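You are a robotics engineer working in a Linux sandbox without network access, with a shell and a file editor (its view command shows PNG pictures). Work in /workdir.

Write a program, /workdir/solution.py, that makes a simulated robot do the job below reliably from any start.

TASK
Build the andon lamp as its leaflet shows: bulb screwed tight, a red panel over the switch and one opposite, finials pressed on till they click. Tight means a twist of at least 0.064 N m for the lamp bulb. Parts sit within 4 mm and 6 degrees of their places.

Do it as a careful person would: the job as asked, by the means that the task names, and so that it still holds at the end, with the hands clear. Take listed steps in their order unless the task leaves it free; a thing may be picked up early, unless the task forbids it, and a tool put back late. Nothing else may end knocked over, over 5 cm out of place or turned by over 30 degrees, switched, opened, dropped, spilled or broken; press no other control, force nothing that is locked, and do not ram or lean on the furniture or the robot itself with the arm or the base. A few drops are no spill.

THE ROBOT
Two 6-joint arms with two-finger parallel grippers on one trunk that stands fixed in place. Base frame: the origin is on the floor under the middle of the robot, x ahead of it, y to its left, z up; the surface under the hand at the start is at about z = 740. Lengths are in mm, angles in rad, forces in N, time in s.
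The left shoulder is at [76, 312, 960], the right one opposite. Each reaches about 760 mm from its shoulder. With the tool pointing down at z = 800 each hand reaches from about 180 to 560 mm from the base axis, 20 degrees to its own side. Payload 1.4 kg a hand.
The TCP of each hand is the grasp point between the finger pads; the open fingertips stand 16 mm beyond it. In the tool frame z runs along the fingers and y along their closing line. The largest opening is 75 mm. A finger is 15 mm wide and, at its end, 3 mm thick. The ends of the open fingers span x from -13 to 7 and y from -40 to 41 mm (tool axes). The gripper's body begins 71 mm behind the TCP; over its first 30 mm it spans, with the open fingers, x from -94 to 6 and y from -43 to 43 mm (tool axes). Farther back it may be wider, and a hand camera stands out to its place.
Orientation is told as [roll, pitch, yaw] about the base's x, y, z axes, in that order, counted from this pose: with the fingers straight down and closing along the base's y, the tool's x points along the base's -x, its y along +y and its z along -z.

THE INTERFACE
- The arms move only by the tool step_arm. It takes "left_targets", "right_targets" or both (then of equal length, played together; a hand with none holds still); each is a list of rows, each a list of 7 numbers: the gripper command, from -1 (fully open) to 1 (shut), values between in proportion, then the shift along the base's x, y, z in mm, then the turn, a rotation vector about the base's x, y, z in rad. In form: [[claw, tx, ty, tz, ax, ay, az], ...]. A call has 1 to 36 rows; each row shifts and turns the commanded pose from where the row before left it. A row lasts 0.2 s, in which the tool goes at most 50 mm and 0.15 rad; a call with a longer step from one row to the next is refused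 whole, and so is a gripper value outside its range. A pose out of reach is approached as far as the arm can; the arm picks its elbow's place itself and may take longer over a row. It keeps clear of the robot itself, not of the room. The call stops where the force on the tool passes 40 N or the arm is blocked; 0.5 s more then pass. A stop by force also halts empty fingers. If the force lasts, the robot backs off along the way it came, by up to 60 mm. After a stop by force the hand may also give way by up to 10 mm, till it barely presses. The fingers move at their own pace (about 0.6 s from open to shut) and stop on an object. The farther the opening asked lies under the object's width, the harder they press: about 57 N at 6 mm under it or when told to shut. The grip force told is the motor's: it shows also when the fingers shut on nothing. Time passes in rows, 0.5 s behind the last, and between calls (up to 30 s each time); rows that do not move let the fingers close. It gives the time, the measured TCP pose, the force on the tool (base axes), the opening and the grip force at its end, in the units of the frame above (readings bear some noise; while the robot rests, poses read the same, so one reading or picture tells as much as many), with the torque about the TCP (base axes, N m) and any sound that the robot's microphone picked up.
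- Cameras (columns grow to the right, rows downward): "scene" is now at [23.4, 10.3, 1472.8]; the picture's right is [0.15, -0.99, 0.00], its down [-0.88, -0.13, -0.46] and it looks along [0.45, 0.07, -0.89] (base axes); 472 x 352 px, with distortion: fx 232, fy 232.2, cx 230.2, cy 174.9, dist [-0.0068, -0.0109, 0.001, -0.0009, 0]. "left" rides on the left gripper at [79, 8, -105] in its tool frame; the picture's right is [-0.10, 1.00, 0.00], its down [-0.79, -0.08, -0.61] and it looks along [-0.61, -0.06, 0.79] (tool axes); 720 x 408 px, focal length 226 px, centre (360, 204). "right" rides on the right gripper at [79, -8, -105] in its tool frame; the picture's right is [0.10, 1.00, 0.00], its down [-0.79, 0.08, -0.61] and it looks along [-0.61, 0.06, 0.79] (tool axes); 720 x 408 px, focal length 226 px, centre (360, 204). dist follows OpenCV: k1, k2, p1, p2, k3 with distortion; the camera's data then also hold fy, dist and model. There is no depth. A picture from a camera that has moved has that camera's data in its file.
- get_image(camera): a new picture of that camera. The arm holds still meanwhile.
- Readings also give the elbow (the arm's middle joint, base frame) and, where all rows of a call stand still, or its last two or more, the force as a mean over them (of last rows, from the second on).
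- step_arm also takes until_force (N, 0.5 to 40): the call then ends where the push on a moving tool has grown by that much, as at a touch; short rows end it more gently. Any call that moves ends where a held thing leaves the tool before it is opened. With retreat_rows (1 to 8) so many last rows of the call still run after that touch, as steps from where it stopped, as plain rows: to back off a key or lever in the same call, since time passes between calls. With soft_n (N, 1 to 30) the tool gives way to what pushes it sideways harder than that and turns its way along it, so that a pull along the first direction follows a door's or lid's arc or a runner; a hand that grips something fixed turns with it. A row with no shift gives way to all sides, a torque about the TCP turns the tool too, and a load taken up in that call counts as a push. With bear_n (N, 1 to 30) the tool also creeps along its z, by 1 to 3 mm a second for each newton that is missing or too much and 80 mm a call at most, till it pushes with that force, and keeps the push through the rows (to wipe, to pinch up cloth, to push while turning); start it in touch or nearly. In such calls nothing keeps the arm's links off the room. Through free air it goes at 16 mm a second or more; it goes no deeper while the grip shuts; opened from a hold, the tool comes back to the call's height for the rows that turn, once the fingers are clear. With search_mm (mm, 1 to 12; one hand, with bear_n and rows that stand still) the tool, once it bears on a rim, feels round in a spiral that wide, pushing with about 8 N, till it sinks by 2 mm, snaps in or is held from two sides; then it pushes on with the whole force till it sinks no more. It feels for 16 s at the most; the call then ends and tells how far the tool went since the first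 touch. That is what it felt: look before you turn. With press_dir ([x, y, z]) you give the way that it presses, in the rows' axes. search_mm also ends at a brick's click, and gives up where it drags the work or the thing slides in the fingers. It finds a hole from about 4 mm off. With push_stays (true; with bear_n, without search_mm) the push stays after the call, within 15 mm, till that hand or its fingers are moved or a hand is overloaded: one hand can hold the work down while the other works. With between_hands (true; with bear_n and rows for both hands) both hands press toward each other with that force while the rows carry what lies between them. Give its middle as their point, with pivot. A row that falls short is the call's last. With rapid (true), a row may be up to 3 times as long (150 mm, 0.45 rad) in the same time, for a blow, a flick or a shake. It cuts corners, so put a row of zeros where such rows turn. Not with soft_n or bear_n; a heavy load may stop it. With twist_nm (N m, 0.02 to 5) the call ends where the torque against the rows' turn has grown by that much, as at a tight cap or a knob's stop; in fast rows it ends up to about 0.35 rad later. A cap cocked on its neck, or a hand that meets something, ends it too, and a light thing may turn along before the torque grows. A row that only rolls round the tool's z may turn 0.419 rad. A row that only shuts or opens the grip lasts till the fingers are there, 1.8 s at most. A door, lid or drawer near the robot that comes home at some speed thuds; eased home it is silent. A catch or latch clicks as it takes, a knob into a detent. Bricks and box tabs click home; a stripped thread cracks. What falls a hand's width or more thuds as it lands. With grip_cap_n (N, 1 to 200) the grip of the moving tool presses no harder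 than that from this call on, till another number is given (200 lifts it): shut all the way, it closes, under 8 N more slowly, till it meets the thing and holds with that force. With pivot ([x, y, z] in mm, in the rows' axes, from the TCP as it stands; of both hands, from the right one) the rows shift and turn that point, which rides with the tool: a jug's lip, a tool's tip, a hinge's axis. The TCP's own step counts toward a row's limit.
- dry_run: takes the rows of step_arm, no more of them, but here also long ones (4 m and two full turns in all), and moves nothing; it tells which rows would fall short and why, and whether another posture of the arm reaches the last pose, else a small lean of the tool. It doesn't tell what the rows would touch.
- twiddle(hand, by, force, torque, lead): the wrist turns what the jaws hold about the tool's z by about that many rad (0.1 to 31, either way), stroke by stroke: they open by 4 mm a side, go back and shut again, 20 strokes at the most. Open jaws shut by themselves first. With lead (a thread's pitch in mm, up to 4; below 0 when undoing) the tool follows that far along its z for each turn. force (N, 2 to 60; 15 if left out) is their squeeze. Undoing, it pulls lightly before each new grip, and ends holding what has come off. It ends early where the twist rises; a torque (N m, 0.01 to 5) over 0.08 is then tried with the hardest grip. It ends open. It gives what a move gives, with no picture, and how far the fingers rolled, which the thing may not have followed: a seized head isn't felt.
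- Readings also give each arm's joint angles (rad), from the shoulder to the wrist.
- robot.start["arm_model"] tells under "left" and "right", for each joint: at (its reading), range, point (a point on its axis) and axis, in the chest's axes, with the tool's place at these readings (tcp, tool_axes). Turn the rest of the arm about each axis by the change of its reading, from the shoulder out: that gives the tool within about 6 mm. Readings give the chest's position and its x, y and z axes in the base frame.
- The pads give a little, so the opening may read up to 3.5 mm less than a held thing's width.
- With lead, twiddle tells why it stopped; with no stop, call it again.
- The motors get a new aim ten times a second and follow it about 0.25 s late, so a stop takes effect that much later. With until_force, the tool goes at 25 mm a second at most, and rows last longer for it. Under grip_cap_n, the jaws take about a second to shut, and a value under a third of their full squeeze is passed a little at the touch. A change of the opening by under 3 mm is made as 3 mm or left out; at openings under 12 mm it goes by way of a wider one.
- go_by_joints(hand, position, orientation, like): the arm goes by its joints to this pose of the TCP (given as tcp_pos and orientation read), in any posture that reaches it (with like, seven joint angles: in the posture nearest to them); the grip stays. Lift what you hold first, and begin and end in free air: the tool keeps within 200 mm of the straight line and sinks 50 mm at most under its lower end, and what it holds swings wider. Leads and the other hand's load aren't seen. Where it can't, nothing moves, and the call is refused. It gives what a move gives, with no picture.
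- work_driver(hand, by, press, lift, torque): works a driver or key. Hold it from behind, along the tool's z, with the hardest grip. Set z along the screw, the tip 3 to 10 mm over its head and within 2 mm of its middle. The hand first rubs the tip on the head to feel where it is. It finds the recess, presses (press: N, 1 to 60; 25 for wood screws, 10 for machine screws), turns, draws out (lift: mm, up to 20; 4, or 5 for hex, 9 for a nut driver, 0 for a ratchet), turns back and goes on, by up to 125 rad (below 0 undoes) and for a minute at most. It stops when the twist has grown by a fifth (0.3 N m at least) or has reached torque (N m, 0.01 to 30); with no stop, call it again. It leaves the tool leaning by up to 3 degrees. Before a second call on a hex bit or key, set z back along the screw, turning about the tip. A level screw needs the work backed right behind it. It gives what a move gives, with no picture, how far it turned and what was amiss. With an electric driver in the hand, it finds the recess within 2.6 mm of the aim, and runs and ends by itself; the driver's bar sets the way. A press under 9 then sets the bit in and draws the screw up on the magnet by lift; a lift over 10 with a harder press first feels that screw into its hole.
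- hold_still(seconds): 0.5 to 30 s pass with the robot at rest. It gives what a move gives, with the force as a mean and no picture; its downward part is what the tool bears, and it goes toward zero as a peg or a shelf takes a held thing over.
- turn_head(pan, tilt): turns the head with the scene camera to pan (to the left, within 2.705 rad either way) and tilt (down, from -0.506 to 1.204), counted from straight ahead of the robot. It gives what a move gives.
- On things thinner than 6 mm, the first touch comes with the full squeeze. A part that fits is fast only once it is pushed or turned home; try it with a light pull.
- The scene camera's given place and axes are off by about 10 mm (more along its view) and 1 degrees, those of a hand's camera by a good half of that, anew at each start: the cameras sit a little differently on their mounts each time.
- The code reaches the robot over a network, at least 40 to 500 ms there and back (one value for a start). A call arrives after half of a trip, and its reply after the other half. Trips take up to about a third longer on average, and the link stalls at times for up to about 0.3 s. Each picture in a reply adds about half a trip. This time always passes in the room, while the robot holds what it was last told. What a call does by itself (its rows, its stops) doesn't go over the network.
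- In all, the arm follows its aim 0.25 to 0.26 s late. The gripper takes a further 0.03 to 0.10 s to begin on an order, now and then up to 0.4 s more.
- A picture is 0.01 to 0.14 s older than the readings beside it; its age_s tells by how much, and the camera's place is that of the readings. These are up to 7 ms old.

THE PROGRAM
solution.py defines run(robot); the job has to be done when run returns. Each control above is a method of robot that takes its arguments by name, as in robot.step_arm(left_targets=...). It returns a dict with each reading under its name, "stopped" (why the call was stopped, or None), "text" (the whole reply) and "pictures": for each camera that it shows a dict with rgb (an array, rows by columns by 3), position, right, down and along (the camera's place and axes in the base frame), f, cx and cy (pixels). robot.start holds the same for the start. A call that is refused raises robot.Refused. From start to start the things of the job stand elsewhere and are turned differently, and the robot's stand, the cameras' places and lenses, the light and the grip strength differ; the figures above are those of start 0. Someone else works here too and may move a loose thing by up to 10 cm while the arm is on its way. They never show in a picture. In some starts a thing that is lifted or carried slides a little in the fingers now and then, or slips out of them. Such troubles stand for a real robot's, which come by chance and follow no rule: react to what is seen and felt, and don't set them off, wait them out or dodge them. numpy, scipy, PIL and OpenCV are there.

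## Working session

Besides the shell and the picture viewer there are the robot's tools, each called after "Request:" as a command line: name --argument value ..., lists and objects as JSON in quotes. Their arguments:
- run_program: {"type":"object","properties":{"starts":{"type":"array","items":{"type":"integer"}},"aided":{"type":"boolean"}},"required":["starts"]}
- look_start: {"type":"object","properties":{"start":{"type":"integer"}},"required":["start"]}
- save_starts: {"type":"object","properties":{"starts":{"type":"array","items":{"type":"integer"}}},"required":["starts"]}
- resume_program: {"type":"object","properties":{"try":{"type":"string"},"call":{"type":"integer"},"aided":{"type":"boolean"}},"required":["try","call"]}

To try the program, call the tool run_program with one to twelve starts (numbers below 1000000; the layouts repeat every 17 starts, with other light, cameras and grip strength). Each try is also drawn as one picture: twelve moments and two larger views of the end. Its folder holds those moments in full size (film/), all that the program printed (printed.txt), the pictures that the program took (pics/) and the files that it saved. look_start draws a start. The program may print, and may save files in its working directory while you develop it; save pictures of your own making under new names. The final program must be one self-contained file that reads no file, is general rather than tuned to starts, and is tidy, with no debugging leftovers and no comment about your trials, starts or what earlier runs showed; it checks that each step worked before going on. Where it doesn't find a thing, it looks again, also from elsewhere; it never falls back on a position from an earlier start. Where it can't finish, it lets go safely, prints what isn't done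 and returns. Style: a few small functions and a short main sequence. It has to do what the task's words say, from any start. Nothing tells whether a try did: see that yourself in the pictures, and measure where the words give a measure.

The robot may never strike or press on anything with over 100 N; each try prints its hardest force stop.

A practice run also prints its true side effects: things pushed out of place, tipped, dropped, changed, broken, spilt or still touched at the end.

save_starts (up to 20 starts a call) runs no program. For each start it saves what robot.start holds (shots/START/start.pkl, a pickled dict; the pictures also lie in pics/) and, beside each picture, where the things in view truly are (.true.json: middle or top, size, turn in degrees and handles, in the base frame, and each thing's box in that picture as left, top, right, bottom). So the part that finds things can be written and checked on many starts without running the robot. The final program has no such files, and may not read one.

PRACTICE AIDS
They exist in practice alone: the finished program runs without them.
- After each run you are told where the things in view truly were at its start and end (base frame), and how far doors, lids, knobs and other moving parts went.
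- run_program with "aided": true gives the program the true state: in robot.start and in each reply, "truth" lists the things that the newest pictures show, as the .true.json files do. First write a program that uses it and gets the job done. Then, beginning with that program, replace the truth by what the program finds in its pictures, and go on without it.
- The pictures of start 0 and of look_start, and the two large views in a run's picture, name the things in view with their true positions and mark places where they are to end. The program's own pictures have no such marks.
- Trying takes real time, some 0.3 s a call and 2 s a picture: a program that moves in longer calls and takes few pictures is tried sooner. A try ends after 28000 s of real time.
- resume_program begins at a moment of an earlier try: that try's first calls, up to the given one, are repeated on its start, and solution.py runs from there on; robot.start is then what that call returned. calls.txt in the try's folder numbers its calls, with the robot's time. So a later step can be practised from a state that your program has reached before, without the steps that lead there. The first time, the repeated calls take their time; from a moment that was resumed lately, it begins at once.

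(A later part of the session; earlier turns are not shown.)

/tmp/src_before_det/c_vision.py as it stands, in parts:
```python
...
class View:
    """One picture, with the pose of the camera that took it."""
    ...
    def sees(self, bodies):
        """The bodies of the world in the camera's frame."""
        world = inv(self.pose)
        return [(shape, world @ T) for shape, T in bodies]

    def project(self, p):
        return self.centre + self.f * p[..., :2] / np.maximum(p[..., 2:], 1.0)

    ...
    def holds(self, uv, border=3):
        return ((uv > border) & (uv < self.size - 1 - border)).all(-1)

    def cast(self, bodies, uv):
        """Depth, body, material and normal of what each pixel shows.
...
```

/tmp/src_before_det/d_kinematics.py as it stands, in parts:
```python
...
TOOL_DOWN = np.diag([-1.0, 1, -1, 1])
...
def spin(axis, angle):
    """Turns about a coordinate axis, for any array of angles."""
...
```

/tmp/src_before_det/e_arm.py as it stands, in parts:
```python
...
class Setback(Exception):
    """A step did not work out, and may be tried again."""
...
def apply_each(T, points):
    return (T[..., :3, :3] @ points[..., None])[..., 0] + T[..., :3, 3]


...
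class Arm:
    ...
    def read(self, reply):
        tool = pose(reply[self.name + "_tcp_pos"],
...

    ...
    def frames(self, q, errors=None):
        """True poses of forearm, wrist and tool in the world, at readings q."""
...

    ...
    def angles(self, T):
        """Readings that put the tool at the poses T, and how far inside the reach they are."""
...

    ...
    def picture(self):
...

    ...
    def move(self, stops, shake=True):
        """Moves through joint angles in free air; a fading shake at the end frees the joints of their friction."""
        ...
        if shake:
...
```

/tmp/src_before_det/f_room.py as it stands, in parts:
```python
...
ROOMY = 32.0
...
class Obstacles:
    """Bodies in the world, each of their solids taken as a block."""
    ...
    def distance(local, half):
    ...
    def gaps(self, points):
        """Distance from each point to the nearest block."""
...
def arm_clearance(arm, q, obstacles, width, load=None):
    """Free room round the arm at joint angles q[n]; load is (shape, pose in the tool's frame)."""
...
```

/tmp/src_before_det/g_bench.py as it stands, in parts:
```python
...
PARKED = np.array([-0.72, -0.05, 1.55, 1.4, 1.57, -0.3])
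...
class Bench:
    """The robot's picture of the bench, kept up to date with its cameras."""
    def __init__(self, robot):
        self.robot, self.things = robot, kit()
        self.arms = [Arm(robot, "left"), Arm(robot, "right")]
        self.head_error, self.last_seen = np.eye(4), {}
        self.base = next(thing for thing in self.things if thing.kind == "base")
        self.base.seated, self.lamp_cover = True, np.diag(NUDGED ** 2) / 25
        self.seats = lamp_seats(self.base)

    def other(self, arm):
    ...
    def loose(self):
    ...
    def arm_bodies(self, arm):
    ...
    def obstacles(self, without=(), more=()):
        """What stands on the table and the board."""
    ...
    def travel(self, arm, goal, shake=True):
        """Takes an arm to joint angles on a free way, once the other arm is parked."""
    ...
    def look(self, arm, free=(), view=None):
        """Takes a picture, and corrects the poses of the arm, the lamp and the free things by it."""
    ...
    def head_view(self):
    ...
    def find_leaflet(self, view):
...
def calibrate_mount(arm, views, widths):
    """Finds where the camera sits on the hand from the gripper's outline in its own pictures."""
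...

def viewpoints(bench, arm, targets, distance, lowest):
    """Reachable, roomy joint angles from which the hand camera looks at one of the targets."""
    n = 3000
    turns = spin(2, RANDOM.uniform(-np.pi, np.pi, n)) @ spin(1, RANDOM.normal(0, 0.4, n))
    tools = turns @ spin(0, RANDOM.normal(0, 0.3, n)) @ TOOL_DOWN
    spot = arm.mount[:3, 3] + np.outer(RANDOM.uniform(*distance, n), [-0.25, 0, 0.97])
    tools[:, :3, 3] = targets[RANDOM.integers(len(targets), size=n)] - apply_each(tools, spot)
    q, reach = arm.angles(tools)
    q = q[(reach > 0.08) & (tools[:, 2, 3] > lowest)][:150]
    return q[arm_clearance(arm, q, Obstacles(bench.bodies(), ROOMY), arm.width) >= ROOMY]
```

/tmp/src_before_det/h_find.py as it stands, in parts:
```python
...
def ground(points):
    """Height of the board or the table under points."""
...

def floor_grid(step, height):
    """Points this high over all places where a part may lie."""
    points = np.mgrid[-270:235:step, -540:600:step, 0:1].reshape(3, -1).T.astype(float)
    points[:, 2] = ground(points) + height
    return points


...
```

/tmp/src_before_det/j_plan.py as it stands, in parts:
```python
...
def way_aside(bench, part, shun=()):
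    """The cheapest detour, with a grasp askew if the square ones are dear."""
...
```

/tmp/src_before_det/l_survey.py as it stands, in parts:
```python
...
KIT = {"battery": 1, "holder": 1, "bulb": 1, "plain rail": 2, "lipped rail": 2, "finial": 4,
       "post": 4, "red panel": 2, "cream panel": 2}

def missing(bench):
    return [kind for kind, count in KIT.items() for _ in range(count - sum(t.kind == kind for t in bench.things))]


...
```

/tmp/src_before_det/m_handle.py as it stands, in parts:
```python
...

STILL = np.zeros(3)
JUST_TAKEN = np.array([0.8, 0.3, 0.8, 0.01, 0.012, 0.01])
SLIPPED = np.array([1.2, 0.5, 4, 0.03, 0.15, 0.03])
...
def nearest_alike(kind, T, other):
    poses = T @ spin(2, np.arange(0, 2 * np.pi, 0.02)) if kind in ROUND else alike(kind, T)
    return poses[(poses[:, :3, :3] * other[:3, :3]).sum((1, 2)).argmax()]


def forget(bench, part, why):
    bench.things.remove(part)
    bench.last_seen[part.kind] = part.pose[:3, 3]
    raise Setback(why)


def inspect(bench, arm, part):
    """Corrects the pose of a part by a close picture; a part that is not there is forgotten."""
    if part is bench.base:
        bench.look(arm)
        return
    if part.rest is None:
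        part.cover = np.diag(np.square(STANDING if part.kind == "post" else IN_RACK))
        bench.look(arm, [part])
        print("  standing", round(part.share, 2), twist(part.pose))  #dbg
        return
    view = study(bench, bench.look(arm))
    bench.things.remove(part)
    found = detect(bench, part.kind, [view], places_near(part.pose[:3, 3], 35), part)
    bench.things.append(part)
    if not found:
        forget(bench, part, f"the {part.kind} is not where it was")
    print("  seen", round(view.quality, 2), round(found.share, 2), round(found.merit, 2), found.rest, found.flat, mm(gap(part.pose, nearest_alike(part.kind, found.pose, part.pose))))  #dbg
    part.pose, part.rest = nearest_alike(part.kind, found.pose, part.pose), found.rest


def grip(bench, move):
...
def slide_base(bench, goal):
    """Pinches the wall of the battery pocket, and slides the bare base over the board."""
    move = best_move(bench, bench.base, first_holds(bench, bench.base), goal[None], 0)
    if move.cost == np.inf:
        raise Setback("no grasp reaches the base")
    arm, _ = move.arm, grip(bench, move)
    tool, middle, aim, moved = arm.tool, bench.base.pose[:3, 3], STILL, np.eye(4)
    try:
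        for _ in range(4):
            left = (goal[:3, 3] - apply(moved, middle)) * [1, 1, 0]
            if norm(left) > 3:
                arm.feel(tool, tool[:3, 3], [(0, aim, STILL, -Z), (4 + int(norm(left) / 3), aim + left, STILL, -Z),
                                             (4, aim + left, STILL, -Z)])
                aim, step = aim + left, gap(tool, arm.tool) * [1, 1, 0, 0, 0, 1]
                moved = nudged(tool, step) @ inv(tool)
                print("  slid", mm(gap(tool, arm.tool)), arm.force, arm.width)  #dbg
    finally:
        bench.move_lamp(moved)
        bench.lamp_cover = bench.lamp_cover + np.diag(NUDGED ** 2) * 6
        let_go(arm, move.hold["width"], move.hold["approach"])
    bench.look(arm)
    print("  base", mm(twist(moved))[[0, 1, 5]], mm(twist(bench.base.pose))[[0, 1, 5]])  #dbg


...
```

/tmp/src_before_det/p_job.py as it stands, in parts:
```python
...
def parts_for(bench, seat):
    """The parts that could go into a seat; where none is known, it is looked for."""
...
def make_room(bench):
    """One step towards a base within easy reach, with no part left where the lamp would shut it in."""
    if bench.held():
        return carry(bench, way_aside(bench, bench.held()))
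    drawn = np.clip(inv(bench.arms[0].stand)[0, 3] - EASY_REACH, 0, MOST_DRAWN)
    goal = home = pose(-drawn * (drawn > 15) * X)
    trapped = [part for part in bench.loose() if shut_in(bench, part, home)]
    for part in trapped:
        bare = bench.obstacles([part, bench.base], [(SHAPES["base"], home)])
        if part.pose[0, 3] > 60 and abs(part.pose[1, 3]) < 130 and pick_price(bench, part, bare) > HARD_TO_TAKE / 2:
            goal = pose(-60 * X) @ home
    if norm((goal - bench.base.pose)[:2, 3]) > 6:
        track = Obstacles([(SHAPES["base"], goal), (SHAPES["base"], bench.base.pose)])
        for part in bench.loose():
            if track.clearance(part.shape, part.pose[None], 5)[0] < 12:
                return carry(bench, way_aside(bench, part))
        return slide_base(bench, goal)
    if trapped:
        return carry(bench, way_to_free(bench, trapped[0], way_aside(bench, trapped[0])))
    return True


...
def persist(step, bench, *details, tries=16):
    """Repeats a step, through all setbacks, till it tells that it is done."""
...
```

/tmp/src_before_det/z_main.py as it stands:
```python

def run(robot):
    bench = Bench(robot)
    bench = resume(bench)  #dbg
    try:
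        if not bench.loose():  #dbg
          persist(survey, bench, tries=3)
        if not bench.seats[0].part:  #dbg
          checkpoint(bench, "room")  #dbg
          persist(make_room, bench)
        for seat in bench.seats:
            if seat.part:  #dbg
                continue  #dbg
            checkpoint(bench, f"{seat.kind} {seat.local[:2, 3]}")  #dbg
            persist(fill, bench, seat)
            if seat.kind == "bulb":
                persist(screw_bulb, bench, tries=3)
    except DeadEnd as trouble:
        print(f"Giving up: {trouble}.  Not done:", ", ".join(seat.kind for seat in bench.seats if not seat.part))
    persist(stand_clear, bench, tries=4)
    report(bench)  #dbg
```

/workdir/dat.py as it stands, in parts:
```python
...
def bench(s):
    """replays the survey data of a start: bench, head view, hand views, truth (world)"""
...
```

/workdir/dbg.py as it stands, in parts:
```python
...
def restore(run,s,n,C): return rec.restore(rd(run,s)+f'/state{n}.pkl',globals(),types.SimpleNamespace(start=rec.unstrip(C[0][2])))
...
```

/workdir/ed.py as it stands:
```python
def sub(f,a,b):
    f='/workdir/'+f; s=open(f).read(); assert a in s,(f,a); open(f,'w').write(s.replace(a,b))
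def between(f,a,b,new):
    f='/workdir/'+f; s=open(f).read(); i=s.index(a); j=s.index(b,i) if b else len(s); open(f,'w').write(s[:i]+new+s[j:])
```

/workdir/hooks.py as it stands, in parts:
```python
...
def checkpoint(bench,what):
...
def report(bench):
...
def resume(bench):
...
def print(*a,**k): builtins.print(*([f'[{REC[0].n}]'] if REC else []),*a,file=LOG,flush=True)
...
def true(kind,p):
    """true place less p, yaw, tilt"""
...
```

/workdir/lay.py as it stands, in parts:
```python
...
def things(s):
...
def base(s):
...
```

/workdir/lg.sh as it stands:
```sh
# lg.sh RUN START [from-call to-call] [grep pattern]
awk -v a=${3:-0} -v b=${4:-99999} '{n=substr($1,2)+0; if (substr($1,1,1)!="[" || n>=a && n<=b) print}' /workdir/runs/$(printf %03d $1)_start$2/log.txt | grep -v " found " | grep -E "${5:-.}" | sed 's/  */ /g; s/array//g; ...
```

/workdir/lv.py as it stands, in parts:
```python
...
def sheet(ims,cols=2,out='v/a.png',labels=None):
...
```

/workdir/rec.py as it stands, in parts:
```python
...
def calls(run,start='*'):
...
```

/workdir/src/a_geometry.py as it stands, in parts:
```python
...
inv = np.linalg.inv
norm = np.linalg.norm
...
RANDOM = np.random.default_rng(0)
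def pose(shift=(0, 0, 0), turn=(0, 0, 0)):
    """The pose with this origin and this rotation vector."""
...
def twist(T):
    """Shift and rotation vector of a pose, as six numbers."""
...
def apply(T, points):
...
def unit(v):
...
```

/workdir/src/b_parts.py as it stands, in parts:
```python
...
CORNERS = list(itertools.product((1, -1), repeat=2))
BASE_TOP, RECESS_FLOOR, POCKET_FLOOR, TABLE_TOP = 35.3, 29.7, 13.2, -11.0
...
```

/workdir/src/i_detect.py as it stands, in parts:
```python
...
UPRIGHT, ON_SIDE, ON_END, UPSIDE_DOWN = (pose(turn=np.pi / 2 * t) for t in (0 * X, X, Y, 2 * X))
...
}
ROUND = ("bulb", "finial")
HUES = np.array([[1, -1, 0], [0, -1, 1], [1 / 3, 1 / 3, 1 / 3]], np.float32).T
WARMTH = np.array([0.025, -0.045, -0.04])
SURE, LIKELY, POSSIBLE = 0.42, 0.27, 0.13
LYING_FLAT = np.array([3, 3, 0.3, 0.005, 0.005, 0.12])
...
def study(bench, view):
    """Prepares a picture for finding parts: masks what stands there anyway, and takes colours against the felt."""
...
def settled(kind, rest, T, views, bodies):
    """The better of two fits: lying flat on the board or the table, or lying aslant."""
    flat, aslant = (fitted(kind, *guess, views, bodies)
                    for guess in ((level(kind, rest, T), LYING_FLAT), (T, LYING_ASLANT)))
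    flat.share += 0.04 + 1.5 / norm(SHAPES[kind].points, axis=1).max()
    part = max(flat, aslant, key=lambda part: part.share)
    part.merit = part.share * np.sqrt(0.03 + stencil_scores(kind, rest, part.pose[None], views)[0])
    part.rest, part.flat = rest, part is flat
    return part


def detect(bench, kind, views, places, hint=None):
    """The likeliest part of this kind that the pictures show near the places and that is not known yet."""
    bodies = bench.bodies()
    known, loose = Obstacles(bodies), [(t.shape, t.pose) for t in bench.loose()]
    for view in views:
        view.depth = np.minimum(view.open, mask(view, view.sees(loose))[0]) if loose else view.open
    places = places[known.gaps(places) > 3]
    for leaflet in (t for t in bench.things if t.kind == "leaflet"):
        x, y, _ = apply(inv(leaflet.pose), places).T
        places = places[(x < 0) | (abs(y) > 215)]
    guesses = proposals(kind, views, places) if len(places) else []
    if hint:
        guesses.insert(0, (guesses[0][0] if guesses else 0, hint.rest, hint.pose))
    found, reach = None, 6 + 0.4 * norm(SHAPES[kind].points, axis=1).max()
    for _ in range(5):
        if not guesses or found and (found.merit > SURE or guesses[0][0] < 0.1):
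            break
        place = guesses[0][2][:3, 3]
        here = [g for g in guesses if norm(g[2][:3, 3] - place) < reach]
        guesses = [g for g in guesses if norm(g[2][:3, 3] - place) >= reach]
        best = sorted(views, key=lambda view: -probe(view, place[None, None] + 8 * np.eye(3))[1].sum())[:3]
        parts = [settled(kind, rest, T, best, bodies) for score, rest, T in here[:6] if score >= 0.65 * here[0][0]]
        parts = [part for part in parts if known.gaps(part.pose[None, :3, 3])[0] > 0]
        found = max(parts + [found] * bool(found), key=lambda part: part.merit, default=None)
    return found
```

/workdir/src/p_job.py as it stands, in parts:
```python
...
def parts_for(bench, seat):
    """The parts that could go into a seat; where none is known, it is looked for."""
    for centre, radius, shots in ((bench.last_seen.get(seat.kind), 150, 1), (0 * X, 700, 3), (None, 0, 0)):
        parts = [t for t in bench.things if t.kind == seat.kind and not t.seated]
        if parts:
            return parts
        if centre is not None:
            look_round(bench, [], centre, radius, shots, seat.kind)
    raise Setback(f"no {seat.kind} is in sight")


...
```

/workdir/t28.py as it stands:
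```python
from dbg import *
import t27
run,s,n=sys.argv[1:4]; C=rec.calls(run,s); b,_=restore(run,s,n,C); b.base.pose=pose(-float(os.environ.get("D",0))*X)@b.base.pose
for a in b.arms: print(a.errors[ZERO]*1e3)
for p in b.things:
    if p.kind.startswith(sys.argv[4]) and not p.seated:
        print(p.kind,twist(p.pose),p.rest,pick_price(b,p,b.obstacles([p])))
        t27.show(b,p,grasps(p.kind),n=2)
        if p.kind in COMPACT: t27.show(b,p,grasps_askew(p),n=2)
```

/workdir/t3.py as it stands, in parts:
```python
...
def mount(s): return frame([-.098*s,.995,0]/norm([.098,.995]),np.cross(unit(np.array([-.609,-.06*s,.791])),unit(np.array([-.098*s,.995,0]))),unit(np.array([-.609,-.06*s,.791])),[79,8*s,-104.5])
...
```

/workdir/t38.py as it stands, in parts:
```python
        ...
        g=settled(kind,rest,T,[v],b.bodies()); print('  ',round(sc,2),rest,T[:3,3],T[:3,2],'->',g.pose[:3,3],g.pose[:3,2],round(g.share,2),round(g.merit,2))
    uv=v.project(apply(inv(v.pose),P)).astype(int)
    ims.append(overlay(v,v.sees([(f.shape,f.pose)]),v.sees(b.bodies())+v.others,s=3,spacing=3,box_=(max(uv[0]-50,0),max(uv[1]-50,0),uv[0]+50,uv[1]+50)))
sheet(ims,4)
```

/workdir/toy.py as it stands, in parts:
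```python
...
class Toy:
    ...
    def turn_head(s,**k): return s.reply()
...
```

View /workdir/v/a.png

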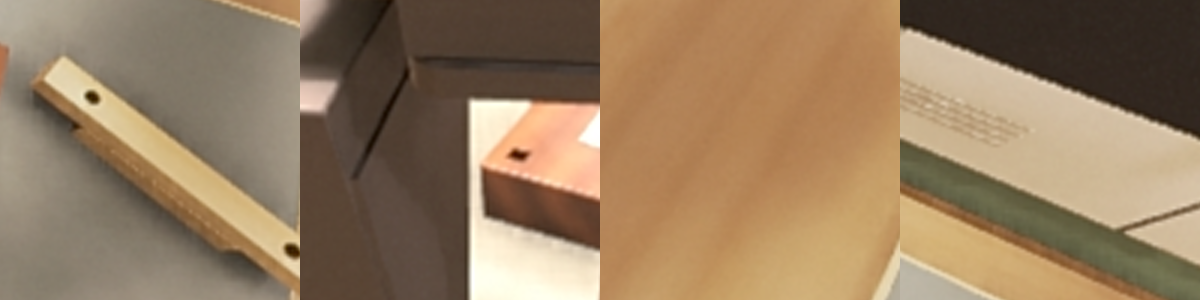

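```bash
cd /workdir; export OMP_NUM_THREADS=1; grep -n "def overlay" -A14 dev.py; sed -i 's/uv=v.project(apply(inv(v.pose),P)).astype(int)/uv=(v.size-v.project(apply(inv(v.pose),P))).astype(int)/' t38.py; sed -i 's/v.sees(\[(f.shape,f.pose)\]),v.sees(b.bodies())+v.others/v.sees([(f.shape,f.pose)]+b.bodies()),v.others/' t38.py; python t38.py 21 22 81 bulb 114 -319 16 90 107 112 142 >/dev/null
```

```text
5:def overlay(view,bodies,others=(),s=2,box_=None,gamma=.8,flip=True,spacing=4):
6-    im=cv2.resize((255*(view.rgb/255.)**gamma).astype(np.uint8),None,fx=s,fy=s,interpolation=cv2.INTER_CUBIC)
7-    o=Outline(view,list(bodies),list(others),spacing)
8-    if len(o):
9-        uv=o.pixels([T for _,T in bodies]); off,tr=o.measure(uv,2.)
10-        for p,f,t,w in zip(uv,off,tr,o.weight):
11-            c=(0,255,255) if (abs(f)<.8 and t>.3) else (255,0,255)
12-            q=(p+.5)*s-.5
13-            cv2.circle(im,(int(q[0]*16),int(q[1]*16)),int((16 if w>.5 else 8)*max(1,s/3)),c,-1,cv2.LINE_AA,4)
14-    if flip and view.size[0]>700: im=np.ascontiguousarray(im[::-1,::-1])
15-    if box_ is not None: im=im[int(box_[1]*s):int(box_[3]*s),int(box_[0]*s):int(box_[2]*s)]
16-    return im
17-def truth_pose(t): return pose(t['centre'],[0,0,np.radians(t['yaw'])])
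```

View /workdir/v/a.png

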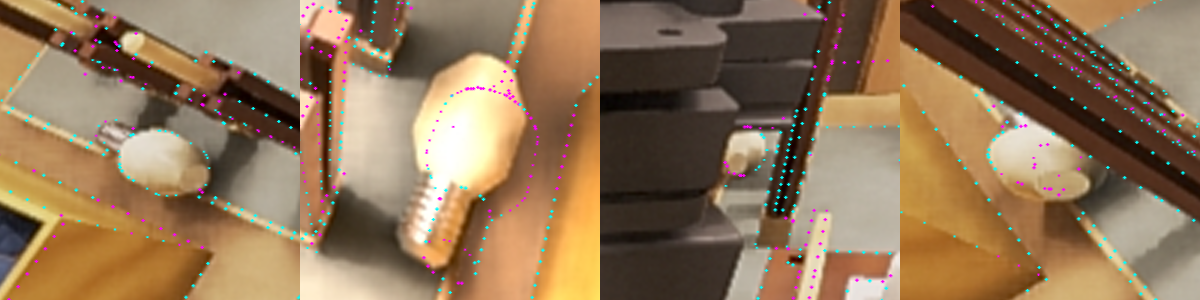

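```bash
cd /workdir
python - <<'E'
from ed import *
between('src/g_bench.py','def viewpoints(',None,'')
s=open('src/g_bench.py').read().rstrip()+'\n'; open('src/g_bench.py','w').write(s)
sub('src/g_bench.py','self.head_error, self.last_seen = np.eye(4), {}','self.head_error, self.last_seen, self.views = np.eye(4), {}, []')
between('src/h_find.py','def floor_grid(',None,'''def floor_grid(bench, step, centre, radius):
    """Points just over the places round a centre where a part may lie."""
    points = np.mgrid[-270:235:step, -540:600:step, 0:1].reshape(3, -1).T.astype(float)
    points = points[norm(points[:, :2] - centre[:2], axis=1) < radius]
    points[:, 2] = ground(points) + 10
    for leaflet in (t for t in bench.things if t.kind == "leaflet"):
        x, y, _ = apply(inv(leaflet.pose), points).T
        points = points[(x < 0) | (abs(y) > 215)]
    return points


def insight(view, camera, points, bodies):
    """How well a camera would show the points, from 0 where they are hidden to 1 where they are near."""
    seen = apply(inv(camera), points)
    uv = view.project(seen)
    shown = view.holds(uv, 10) & (seen[:, 2] > 30)
    shown[shown] = view.cast(bodies, uv[shown])[0] > seen[shown, 2] - 2
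    return shown * (1 - np.exp(-2.5 * (view.f / np.maximum(seen[:, 2], 150)) ** 2))


def viewpoints(bench, arm, points, wish, distance):
    """Reachable, roomy joint angles from which the hand camera looks at the points that are wished for."""
    n = 3000
    turns = spin(2, RANDOM.uniform(-np.pi, np.pi, n)) @ spin(1, RANDOM.normal(0, 0.4, n))
    tools = turns @ spin(0, RANDOM.normal(0, 0.3, n)) @ TOOL_DOWN
    spot = arm.mount[:3, 3] + np.outer(RANDOM.uniform(*distance, n), [-0.25, 0, 0.97])
    tools[:, :3, 3] = points[RANDOM.choice(len(points), n, p=wish / wish.sum())] - apply_each(tools, spot)
    q, reach = arm.angles(tools)
    q = q[(reach > 0.08) & (tools[:, 2, 3] > distance[0] - 115)][:150]
    return q[arm_clearance(arm, q, Obstacles(bench.bodies(), ROOMY), arm.width) >= ROOMY]


def best_viewpoint(bench, arms, points, wish, distance):
    """The arm and joint angles with which a hand camera shows most of the points that are wished for."""
    best, wanted = (0, None, None), wish > 0.05 * wish.max()
    for arm in arms:
        lens = View(bench.robot.start["pictures"][arm.name])
        hand = [(shape, inv(arm.mount) @ T) for shape, T in arm.hand()]
        change = abs(bench.other(arm).q - PARKED).max() > 0.1
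        for q in viewpoints(bench, arm, points, wish, distance)[:40]:
            camera = arm.frames(q)[2] @ arm.mount
            bodies = [(shape, inv(camera) @ T) for shape, T in bench.bodies()] + hand
            worth = wish[wanted] @ insight(lens, camera, points[wanted], bodies)
            worth /= 1 + 0.1 * abs(q - arm.q).max() + 0.4 * change
            if worth > best[0]:
                best = worth, arm, q
    return best[1:]
''')
between('src/i_detect.py','    for leaflet in (t for','    guesses = proposals','')
sub('src/i_detect.py','SURE, LIKELY, POSSIBLE = 0.42, 0.27, 0.13','SURE, LIKELY, POSSIBLE = 0.42, 0.3, 0.15')
between('src/l_survey.py','def missing(',None,'''def missing(bench, kind):
    return KIT[kind] - sum(thing.kind == kind for thing in bench.things)


def glance(bench, points, wish, distance, arms=None):
    """Takes a picture from where a hand shows most of the points wished for; tells how well it shows each."""
    arm, q = best_viewpoint(bench, arms or bench.arms, points, wish, distance)
    if arm:
        bench.travel(arm, q, shake=False)
        view = bench.look(arm)
        if view.placed:
            bench.views = bench.views[-8:] + [study(bench, view)]
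            return insight(view, view.pose, points, view.sees(bench.bodies()) + view.others)
    return np.zeros(len(points))


def look_closer(bench, part):
    """What a close picture makes of a doubtful part."""
    points = part.pose[:3, 3] + 12 * np.array([X, Y, -X, -Y, Z]) + 4 * Z
    glance(bench, points, np.ones(5), (160, 280))
    return detect(bench, part.kind, bench.views, floor_grid(bench, 4, part.pose[:3, 3], 35), part)


def note_parts(bench, kind, places):
    """Adds the missing parts of a kind that the latest pictures show; gives the places that are still open."""
    doubts = 0
    while missing(bench, kind) and bench.views and doubts < 2:
        part = first = detect(bench, kind, bench.views, places)
        if not part or part.merit < POSSIBLE:
            break
        if part.merit < LIKELY:
            part = look_closer(bench, part)
        print("  found", kind, first.pose[:3, 3].round(), round(first.merit, 2), part and (part.pose[:3, 3].round(), part.rest, part.flat, round(part.merit, 2)), true(kind, first.pose[:3, 3]))  #dbg
        if part and part.merit > 0.85 * LIKELY:
            bench.things.append(part)
        else:
            doubts, places = doubts + 1, places[norm(places - first.pose[:3, 3], axis=1) > 30]
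    return places


def look_round(bench, kinds, centre, radius, batches):
    """Takes batches of pictures round a point from ever new places, till no part of these kinds is missing."""
    points = floor_grid(bench, 20, centre, radius)
    points = points[bench.obstacles().gaps(points) > 5]
    wish, places = np.ones(len(points)), dict.fromkeys(kinds, floor_grid(bench, 4, centre, radius))
    for shots in batches if len(points) else ():
        if any(missing(bench, kind) for kind in kinds):
            for _ in range(shots):
                wish *= 1 - 0.97 * glance(bench, points, wish, (185, 380))
            places = {kind: note_parts(bench, kind, places[kind]) for kind in kinds}


def calibrate(bench):
    """Parks the arms, and finds where their cameras sit."""
    start = bench.robot.start
    for arm in bench.arms:
        arm.claw = 0.6
        arm.move([PARKED])
        calibrate_mount(arm, [View(start["pictures"][arm.name]), arm.picture()],
                        [start[arm.name + "_grip_width"], arm.width])
    return True


def find_board(bench):
    """Finds the board and the leaflet with the head camera."""
    for pan, tilt in ((None, None), (0.1, 1.0), (-0.2, 0.9), (0.4, 0.9)):
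        if pan is not None:
            bench.robot.turn_head(pan=pan, tilt=tilt)
        view = bench.head_view()
        if bench.find_board(view):
            bench.find_leaflet(view)
            bench.views = [study(bench, view)]
            return True
    raise Setback("the board with the lamp base is not in sight")


def get_bearings(bench, arm):
    """Shows the board to a hand's camera from high up, for a first measure of the arm's errors."""
    corners = np.c_[70 * np.array(CORNERS), np.full(4, BASE_TOP + 1)]
    if not glance(bench, corners, np.ones(4), (330, 420), [arm]).any():
        raise Setback(f"the {arm.name} hand's camera does not find the board")
    return True


def survey(bench):
    """Looks for all loose parts; those that stay hidden are looked for again when their turn comes."""
    look_round(bench, KIT, 0 * X, 700, (6, 3, 3))
    return True
''')
between('src/m_handle.py','    view = study(bench, bench.look(arm))','    print("  seen"','''    view = study(bench, bench.look(arm))
    bench.things.remove(part)
    found = detect(bench, part.kind, [view], floor_grid(bench, 4, part.pose[:3, 3], 35), part)
    stayed = found and norm((found.pose - part.pose)[:3, 3]) < 8 and found.share > 0.45
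    if not (stayed or found and found.merit > 0.85 * LIKELY):
        print("  unseen", round(view.quality, 2), found and (round(found.share, 2), round(found.merit, 2), found.pose[:3, 3]), part.pose[:3, 3], true(part.kind, part.pose[:3, 3]))  #dbg
        bench.last_seen[part.kind] = part.pose[:3, 3]
        raise Setback(f"the {part.kind} is not where it was")
    bench.things.append(part)
''')
between('src/m_handle.py','def forget(','def inspect(','')
between('src/p_job.py','    for centre, radius, shots in','    raise Setback(f"no {seat.kind}','''    last = bench.last_seen.pop(seat.kind, None)
    for centre, radius, batches in ((last, 150, (1, 2)), (0 * X, 700, (5, 3, 3, 3))):
        bench.views = []
        if centre is not None:
            look_round(bench, [seat.kind], centre, radius, batches)
        parts = [t for t in bench.things if t.kind == seat.kind and not t.seated]
        if parts:
            return parts
''')
E
cat src/p_job.py | sed -n 22,40p
```

```text
    else:
        put_down(bench, move)


def parts_for(bench, seat):
    """The parts that could go into a seat; where none is known, it is looked for."""
    last = bench.last_seen.pop(seat.kind, None)
    for centre, radius, batches in ((last, 150, (1, 2)), (0 * X, 700, (5, 3, 3, 3))):
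        bench.views = []
        if centre is not None:
            look_round(bench, [seat.kind], centre, radius, batches)
        parts = [t for t in bench.things if t.kind == seat.kind and not t.seated]
        if parts:
            return parts
    raise Setback(f"no {seat.kind} is in sight")


def way_to_free(bench, part, move):
    """The move, or if that is dear, one that clears the way to the part."""
```

```bash
cd /workdir; export OMP_NUM_THREADS=1; python - <<'E'
from ed import *
between('src/p_job.py','def parts_for(','def way_to_free','''def parts_for(bench, kind):
    """The parts of a kind that are still to go in; those that went astray are looked for."""
    def known():
        return [thing for thing in bench.things if thing.kind == kind and not thing.seated]

    bench.views = []
    if kind in bench.last_seen:
        look_round(bench, [kind], bench.last_seen.pop(kind), 150, (1, 2, 2))
    if not known():
        look_round(bench, [kind], 0 * X, 700, (5, 3, 3, 3))
    if not known():
        raise Setback(f"no {kind} is in sight")
    return known()


''')
sub('src/p_job.py','parts_for(bench, seat)','parts_for(bench, seat.kind)')
between('src/z_main.py','def run(',None,'''def prepare(bench):
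    """Finds the robot's own errors and the parts, and makes room round the base."""
    if bench.loose() or bench.seats[0].part: return bench.seats[0].part or persist(make_room, bench)  #dbg
    persist(calibrate, bench, tries=2)
    persist(find_board, bench, tries=2)
    for arm in bench.arms:
        persist(get_bearings, bench, arm, tries=6)
    persist(survey, bench, tries=3)
    checkpoint(bench, "room")  #dbg
    persist(make_room, bench)


def run(robot):
    bench = Bench(robot)
    bench = resume(bench)  #dbg
    try:
        prepare(bench)
        for seat in bench.seats:
            if seat.part: continue  #dbg
            checkpoint(bench, f"{seat.kind} {seat.local[:2, 3]}")  #dbg
            persist(fill, bench, seat)
            if seat.kind == "bulb":
                persist(screw_bulb, bench, tries=3)
    except DeadEnd as trouble:
        print(f"Giving up: {trouble}.  Not done:", ", ".join(seat.kind for seat in bench.seats if not seat.part))
    persist(stand_clear, bench, tries=4)
    report(bench)  #dbg
''')
E
grep -n "places_near\|sharpness\|floor_grid" src/*.py *.py | grep -v solution | cut -c1-120; cat t27.py; D=94 python t28.py 21 18 36 bat
```

```text
src/h_find.py:11:def floor_grid(bench, step, centre, radius):
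src/l_survey.py:29:    return detect(bench, part.kind, bench.views, floor_grid(bench, 4, part.pose[:3, 3], 35), part)
src/l_survey.py:51:    points = floor_grid(bench, 20, centre, radius)
src/l_survey.py:53:    wish, places = np.ones(len(points)), dict.fromkeys(kinds, floor_grid(bench, 4, centre, radius))
src/m_handle.py:31:    found = detect(bench, part.kind, [view], floor_grid(bench, 4, part.pose[:3, 3], 35), part)
t12.py:9:    vs=sorted([v for v in V[7:10]],key=lambda v:-sharpness(v,v.pose,c[None]+[[0,0,15]],v.others)[0])[:2]
t13.py:9:            ok=sharpness(v,v.pose,p,bod)>0
t13.py:11:        g=floor_grid(15,.5); f=at(g[g[:,2]>0])
t14.py:8:    t1=time.time(); places=floor_grid(4,10); o=''
t32.py:9:        study(b,v); f=detect(b,kind,[v],places_near(P,35)); ims.append(im); L.append(f'{u} '+('-' if not f else
t33.py:11:    print('   prop',[(round(float(g[0]),2),g[2][:3,3].round().tolist()) for g in proposals('bulb',[v],places_n
t34.py:6:a,v=view_at(b,C,u); b.look(a,view=v); study(b,v); f=detect(b,kind,[v],places_near(P,35)); print(u,v.quality,f a
t34.py:7:G=proposals(kind,[v],places_near(P,35))[:4]
t35.py:9:    places=floor_grid(4,10); found=[]; o=''
t35.py:16:                        p=detect(b,kind,sorted(views+more,key=lambda v:-probe(v,t[1][None,None]+8*np.eye(3))[1
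t37.py:5:    b,views,more,found,truth=load_set(s); t1=time.time(); places=floor_grid(4,10); o=''
t38.py:4:    a,v=view_at(b,C,u); b.look(a,view=v); study(b,v); f=detect(b,kind,[v],places_near(P,35))
t38.py:6:    for sc,rest,T in proposals(kind,[v],places_near(P,35))[:3]:
from t16 import *
def diag(b,arm,part,T,holds,rise,without=()):
    tool=T@holds['tool']; back=-holds['approach']
    q,reach=arm.angles(np.stack([tool,tool@slid(back/2,Z),tool@slid(back,Z),raised(tool,rise/2),raised(tool,rise)]))
    ok=reach[0]>-.1; room=np.full((5,len(holds)),-99.)
    if ok.any(): room[:,ok]=arm_clearance(arm,q[:,ok].reshape(-1,6),b.obstacles([part,*without]),np.tile(holds['width'][ok]+SPARE,5)).reshape(5,-1)
    return reach,room,tool,q
def show(b,p,H,T=None,n=3,rise=LIFT,without=()):
    T=p.pose if T is None else T
    for a in b.arms:
        r,m,t,q=diag(b,a,p,T,H,rise,without); ab=height_of_hand(a,t,H['width']+SPARE)
        sc=np.minimum(np.minimum(r.min(0)*100,m.min(0)),ab)
        for i in np.argsort(-sc)[:n]:
            if sc[i]>-40:
                tool=t[i]; names=[(u.kind,round(float(arm_clearance(a,q[:,i],Obstacles([(u.shape,u.pose)]),H['width'][i]+SPARE).min()))) for u in b.things if u is not p and u not in without and u.kind not in('table','board')]
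                print(a.name,H['width'][i].round(),'tilt',round(np.degrees(np.arccos(-tool[2,2].clip(-1,1)))),r[:,i],m[:,i].round(),'above',ab[i].round(1),[x for x in names if x[1]<4][:3])
if __name__=='__main__':
    s=int(sys.argv[1]); b=fake(s)
    b.base.pose=pose(-float(os.environ.get("D",40))*X)
    print('leaflet',twist([t for t in b.things if t.kind=='leaflet'][0].pose))
    for p in b.loose():
        if p.kind.startswith(sys.argv[2]):
            print(p.kind,twist(p.pose),pick_price(b,p,b.obstacles([p])))
            if len(sys.argv)>3 and pick_price(b,p,b.obstacles([p]))<7: continue
            show(b,p,grasps(p.kind)); show(b,p,grasps_askew(p),n=2)
[-1.38 -5.09  0.91 20.96 25.37 38.66]
[  1.     0.43   0.41  91.7  -14.73  -3.03]
battery [137.26  41.31   3.41   1.83  -1.77  -0.68] 2 5.1784157815945395
left 46.0 tilt 33 [0.14 0.21 0.26 0.12 0.11] [ 4. 12. 16. 12. 16.] above 4.4 []
left 17.0 tilt 49 [0.45 0.51 0.56 0.45 0.46] [-4. -4. -4. -4. -4.] above -1.5 [('cream panel', 1), ('red panel', -4), ('cream panel', -4)]
right 17.0 tilt 49 [ 0.01 -0.01 -0.03  0.01  0.01] [-4. -4. -4. -4. -4.] above -1.5 [('red panel', -4), ('cream panel', -4)]
right 17.0 tilt 48 [0.06 0.04 0.03 0.06 0.06] [-4. -5. -4. -4. -4.] above -1.2 [('red panel', -4), ('cream panel', -5)]
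left 46.0 tilt 33 [0.14 0.21 0.27 0.13 0.12] [ 4. 12. 16. 12. 16.] above 4.6 []
left 46.0 tilt 38 [0.27 0.33 0.37 0.26 0.25] [-5. -3. 16.  3. 12.] above 4.4 [('base', -5)]
right 60.0 tilt 38 [0.17 0.25 0.32 0.16 0.15] [13. 13. 16. 16. 16.] above -6.6 []
right 56.0 tilt 38 [0.18 0.26 0.33 0.17 0.16] [-0. -2. 16.  7. 15.] above -6.6 [('base', -2)]
```

```bash
cd /workdir; W=170 ./lg.sh 21 18 36 90 | head -30;  W=170 ./lg.sh 21 27 0 49 | head -12
```

```text
[36] == room call 36 t=123 cpu=82
[40] at grasp [1.6 1.3 3.9 4 -8.3 2.8] [-3.6 -1.8 -0.6] 
[42] shut 48.4 48.0 54.1 [-1.4 -0.2 -4.7 6.2 7.3 0] [2.1 1.1 0.8]
[44] slid [-75.4 0 -1 0.2 -88 -25.2] [8.9 3.7 0.4] 48.4
[45] slid [-101.4 -1.5 -1.5 -1.7 -85 -33] [1.5 -1.4 -0.9] 48.4
[49] base [-99.9 -1.7 -33] [-94.3 -3.1 -34.6]
[54] at grasp [-1.2 -0.8 -0.7 3.6 5 2.2] [-1.1 0.2 -0.8] 
[56] shut 48.4 48.0 54.1 [-0.4 0.8 0.4 -3.6 2 -0.8] [-0.5 0.7 -0.3]
[57] slid [-0.9 0 -0.3 -6.2 -19.3 3.7] [1.2 -1.5 1.8] 48.4
[58] slid [-1.6 1.9 -0.5 -11.3 -39 16.4] [2.1 -1.5 0.3] 48.4
[59] slid [-2.5 2.5 -0 -15.5 -55.1 8] [3.6 -2.7 0] 48.4
[60] slid [-4.7 4.2 -0.7 -13.2 -64.2 7.9] [1.7 0.1 -0.8] 48.4
[64] base [-4.3 5 7.9] [-94.6 1.7 -25.8]
[64] setback: no grasp reaches the part
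[64] setback: no grasp reaches the part
[64] setback: no grasp reaches the part
[64] setback: no grasp reaches the part
[64] setback: no grasp reaches the part
[64] setback: no grasp reaches the part
[64] setback: no grasp reaches the part
[64] setback: no grasp reaches the part
[64] setback: no grasp reaches the part
[64] setback: no grasp reaches the part
[64] setback: no grasp reaches the part
[64] setback: no grasp reaches the part
[64] setback: no grasp reaches the part
[64] setback: no grasp reaches the part
[64] Giving up: no grasp reaches the part Not done: battery, holder, bulb, post, post, post, post, red panel, red panel, cream panel, cream panel, plain rail, plain rail,
[66] == end t=252 cpu=161 0
[49] == room call 49 t=190 cpu=145
```

```bash
cd /workdir; export OMP_NUM_THREADS=1; python - <<'E'
from ed import *
sub('src/m_handle.py','''    tool, middle, aim, moved = arm.tool, bench.base.pose[:3, 3], STILL, np.eye(4)
    try:
        for _ in range(4):
            left = (goal[:3, 3] - apply(moved, middle)) * [1, 1, 0]
''','''    tool, middle, aim, moved = arm.tool, bench.base.pose[:3, 3], STILL, np.eye(4)
    end = goal[:3, 3] + FINGER_GIVE * unit(goal[:3, 3] - middle)
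    try:
        for _ in range(4):
            left = (end - apply(moved, middle)) * [1, 1, 0]
''')
sub('src/m_handle.py','STILL = np.zeros(3)\n','STILL, FINGER_GIVE = np.zeros(3), 5.0\n')
sub('src/p_job.py','[:2, 3]) > 6:','[:2, 3]) > 8:')
sub('src/m_handle.py','''    return poses[(poses[:, :3, :3] * other''','''    poses = np.r_[poses, poses @ UPSIDE_DOWN] if kind in REVERSIBLE else poses
    return poses[(poses[:, :3, :3] * other''')
sub('src/i_detect.py','ROUND = ("bulb", "finial")','ROUND, REVERSIBLE = ("bulb", "finial"), ("battery", "plain rail")')
sub('src/i_detect.py','''    part.rest, part.flat = rest, part is flat
''','''    part.rest, part.flat = rest, part is flat
    if kind in REVERSIBLE and part.pose[2, 2] < -0.3:
        part.pose = part.pose @ UPSIDE_DOWN
''')
E
sed -i 's/places_near(P,35)/floor_grid(b,4,P,35)/g' t32.py t34.py t38.py; sed -i 's/floor_grid(4,10)/floor_grid(b,4,0*X,700)/' t37.py t35.py
cat dat.py | head -20; cat > t39.py <<'E'
from dbg import *
C=rec.calls(21,18); b,_=restore(21,18,36,C); b.base.pose=pose(-100*X)@b.base.pose
p=[t for t in b.things if t.kind=='battery'][0]; p.pose=p.pose@UPSIDE_DOWN; print(p.pose[:3,2])
for k in range(2):
    m=way_aside(b,p); print(m.cost,m.rest,m.goal is not None and twist(m.goal))
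b.views=[]; t0=time.time()
pts=floor_grid(b,20,0*X,700); pts=pts[b.obstacles().gaps(pts)>5]; wish=np.ones(len(pts)); lens=View(b.robot.start['pictures']['left'])
for k in range(14):
    arm,q=best_viewpoint(b,b.arms,pts,wish,(185,380)); b.other(arm).q=PARKED; arm.q=q; cam=arm.frames(q)[2]@arm.mount
    wish*=1-.97*insight(lens,cam,pts,[(s,inv(cam)@T) for s,T in b.bodies()+b.arm_bodies(arm)[:4]]); print(k,arm.name,cam[:3,3].round(),cam[:3,2],(wish>.5).sum(),(wish>.2).sum(),len(pts),round(time.time()-t0))
im=np.zeros((600,1200,3),np.uint8)
for p,w in zip(pts,wish): cv2.circle(im,(int(620-p[1]),int(260-p[0])),8,(int(255*w),int(255*(1-w)**4),0),-1)
sheet([im[:560:2,::2]],1)
E
python t39.py
```

```text
from dev import *
import rec,lay,types
NAMES={'battery pack':'battery','bulb holder':'holder','lamp bulb':'bulb','brass finial':'finial','plain rail':'plain rail','lipped rail':'lipped rail','lamp post':'post','red lamp panel':'red panel','cream lamp panel':'cream panel'}
RUNS={int(d.split('start')[1]):int(d[5:8]) for d in glob.glob('runs/00[7-8]_*')}
def bench(s):
    """replays the survey data of a start: bench, head view, hand views, truth (world)"""
    C=rec.calls(RUNS[s],s); L=pickle.load(open(glob.glob(f'runs/{RUNS[s]:03d}_start{s}/log.pkl')[0],'rb'))
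    b=Bench(types.SimpleNamespace(start=rec.unstrip(C[0][2]))); V=[]; truth=[]
    hv=View(rec.unstrip([c for c in C if c[1].get('camera')=='scene'][-1][2])['pictures']['scene']); b.find_board(hv); b.find_leaflet(hv); hv.others=[]; hv.tag='head'
    for l in L['log']:
        a=b.arms[l['arm']=='right']; a.mount=l['mount']; a.q=l['q']; a.width=l['width']; b.other(a).q=PARKED
        v=View(rec.unstrip(C[l['n']][2])['pictures'][a.name]); T=a.tool; b.look(a,view=v); v.innov=gap(T,a.tool); v.tag=l['tag']; v.arm=a.name; V.append(v)
    for c in C:
        for t in c[2].get('truth') or []:
            p=np.array(t['centre'])-lay.base(s); k=NAMES.get(t['name'],t['name'])
            if not any(u[0]==k and norm(u[1]-p)<8 for u in truth): truth.append((k,p,t['yaw'],t['tilt']))
    return b,hv,V,truth
def get(s):
    return bench(s)
if __name__=='__main__':
[0.66 0.02 0.75]
10.985162554761152 0 [ -51.11 -214.66   19.73   -0.35    0.81   -2.22]
10.924294900341412 0 [-27.54 341.24  19.73  -0.2    0.94  -2.57]
0 right [-21. -73. 349.] [-0.41  0.08 -0.91] 584 1187 1208 1
1 right [ 20. -88. 289.] [-0.06  0.16 -0.99] 343 804 1208 1
2 left [-250.  336.  305.] [ 0.51 -0.36 -0.78] 168 480 1208 2
3 left [-108.  466.  207.] [ 0.47 -0.55 -0.69] 157 249 1208 3
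4 left [ 35.  35. 229.] [-0.05 -0.33 -0.94] 63 189 1208 3
5 right [  -9. -493.  253.] [ 0.    0.51 -0.86] 34 112 1208 3
6 right [-138. -265.  188.] [ 0.58  0.6  -0.55] 8 77 1208 4
7 right [ 55. -66. 279.] [-0.12  0.39 -0.91] 6 44 1208 4
8 left [-176.  499.  273.] [ 0.24  0.44 -0.87] 5 15 1208 5
9 right [-107. -479.  290.] [-0.14  0.5  -0.85] 3 6 1208 5
10 right [-234. -458.  207.] [ 0.92  0.27 -0.29] 1 5 1208 5
11 left [  3. 193. 309.] [-0.34  0.4  -0.85] 0 4 1208 6
12 left [-214.  184.  332.] [ 0.4   0.22 -0.89] 0 4 1208 6
13 left [101. 364. 285.] [-0.27 -0.35 -0.9 ] 0 2 1208 7
```

View /workdir/v/a.png

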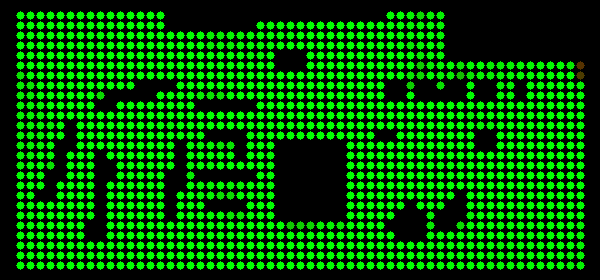

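```bash
cd /workdir; export OMP_NUM_THREADS=1; python - <<'E'
from ed import *
sub('src/h_find.py','(1 - np.exp(-2.5 * (view.f / np.maximum(seen[:, 2], 150)) ** 2))','(1 - np.exp(-(320 / np.maximum(seen[:, 2], 150)) ** 4))')
E
python t39.py | tail -14 | cut -c1-90; for d in runs/007* runs/008* runs/021*; do echo $d $(stat -c %y $d/prog.py 2>/dev/null | cut -c12-19) $(stat -c %y $d/calls.pkl | cut -c12-19); done; df -h /workdir | tail -1; du -sh runs; free -m; nproc
```

```text
0 right [ 117. -134.  266.] [-0.2   0.15 -0.97] 675 960 1208 0
1 left [-172.  371.  262.] [ 0.04 -0.33 -0.94] 420 674 1208 1
2 left [-225.  492.  264.] [ 0.52 -0.2  -0.83] 316 551 1208 1
3 right [-175. -226.  279.] [ 0.52 -0.17 -0.83] 187 376 1208 2
4 right [-197. -374.  183.] [ 0.48 -0.69 -0.54] 108 294 1208 2
5 right [-162. -167.  249.] [ 0.06  0.   -1.  ] 87 176 1208 3
6 left [-177.  285.  222.] [ 0.11  0.2  -0.97] 30 119 1208 3
7 left [-69. 529. 272.] [-0.08 -0.21 -0.97] 19 70 1208 3
8 left [-51. 103. 243.] [-0.34 -0.39 -0.86] 9 44 1208 4
9 right [-128. -316.  172.] [ 0.93  0.02 -0.38] 7 21 1208 4
10 left [-28. 206. 291.] [-0.36 -0.41 -0.84] 2 15 1208 4
11 left [-305.  541.  216.] [ 0.53 -0.02 -0.85] 2 13 1208 5
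12 right [-193. -291.  301.] [ 0.07  0.02 -1.  ] 0 9 1208 5
13 right [ 13. -89. 139.] [ 0.21  0.98 -0.03] 0 5 1208 5
runs/007_start14 08:02:01 08:03:47
runs/007_start2 08:02:01 08:03:40
runs/008_start1 08:04:39 08:06:25
runs/008_start12 08:04:39 08:06:28
runs/008_start13 08:04:39 08:06:43
runs/008_start16 08:05:05 08:07:00
runs/008_start4 08:05:04 08:07:16
runs/008_start5 08:04:39 08:06:33
runs/008_start6 08:05:03 08:06:58
runs/008_start9 08:05:07 08:06:46
runs/021_start18 13:19:08 13:26:54
runs/021_start22 13:19:08 14:03:29
runs/021_start27 13:19:07 13:49:27
/dev/vda        252G  3.0G   79G   4% /
1.3G	runs
               total        used        free      shared  buff/cache   available
Mem:            3984         341        3447          13         419        3642
Swap:              0           0           0
1
```

```bash
cd /workdir; python mk.py -
```

```text
2254 lines
```

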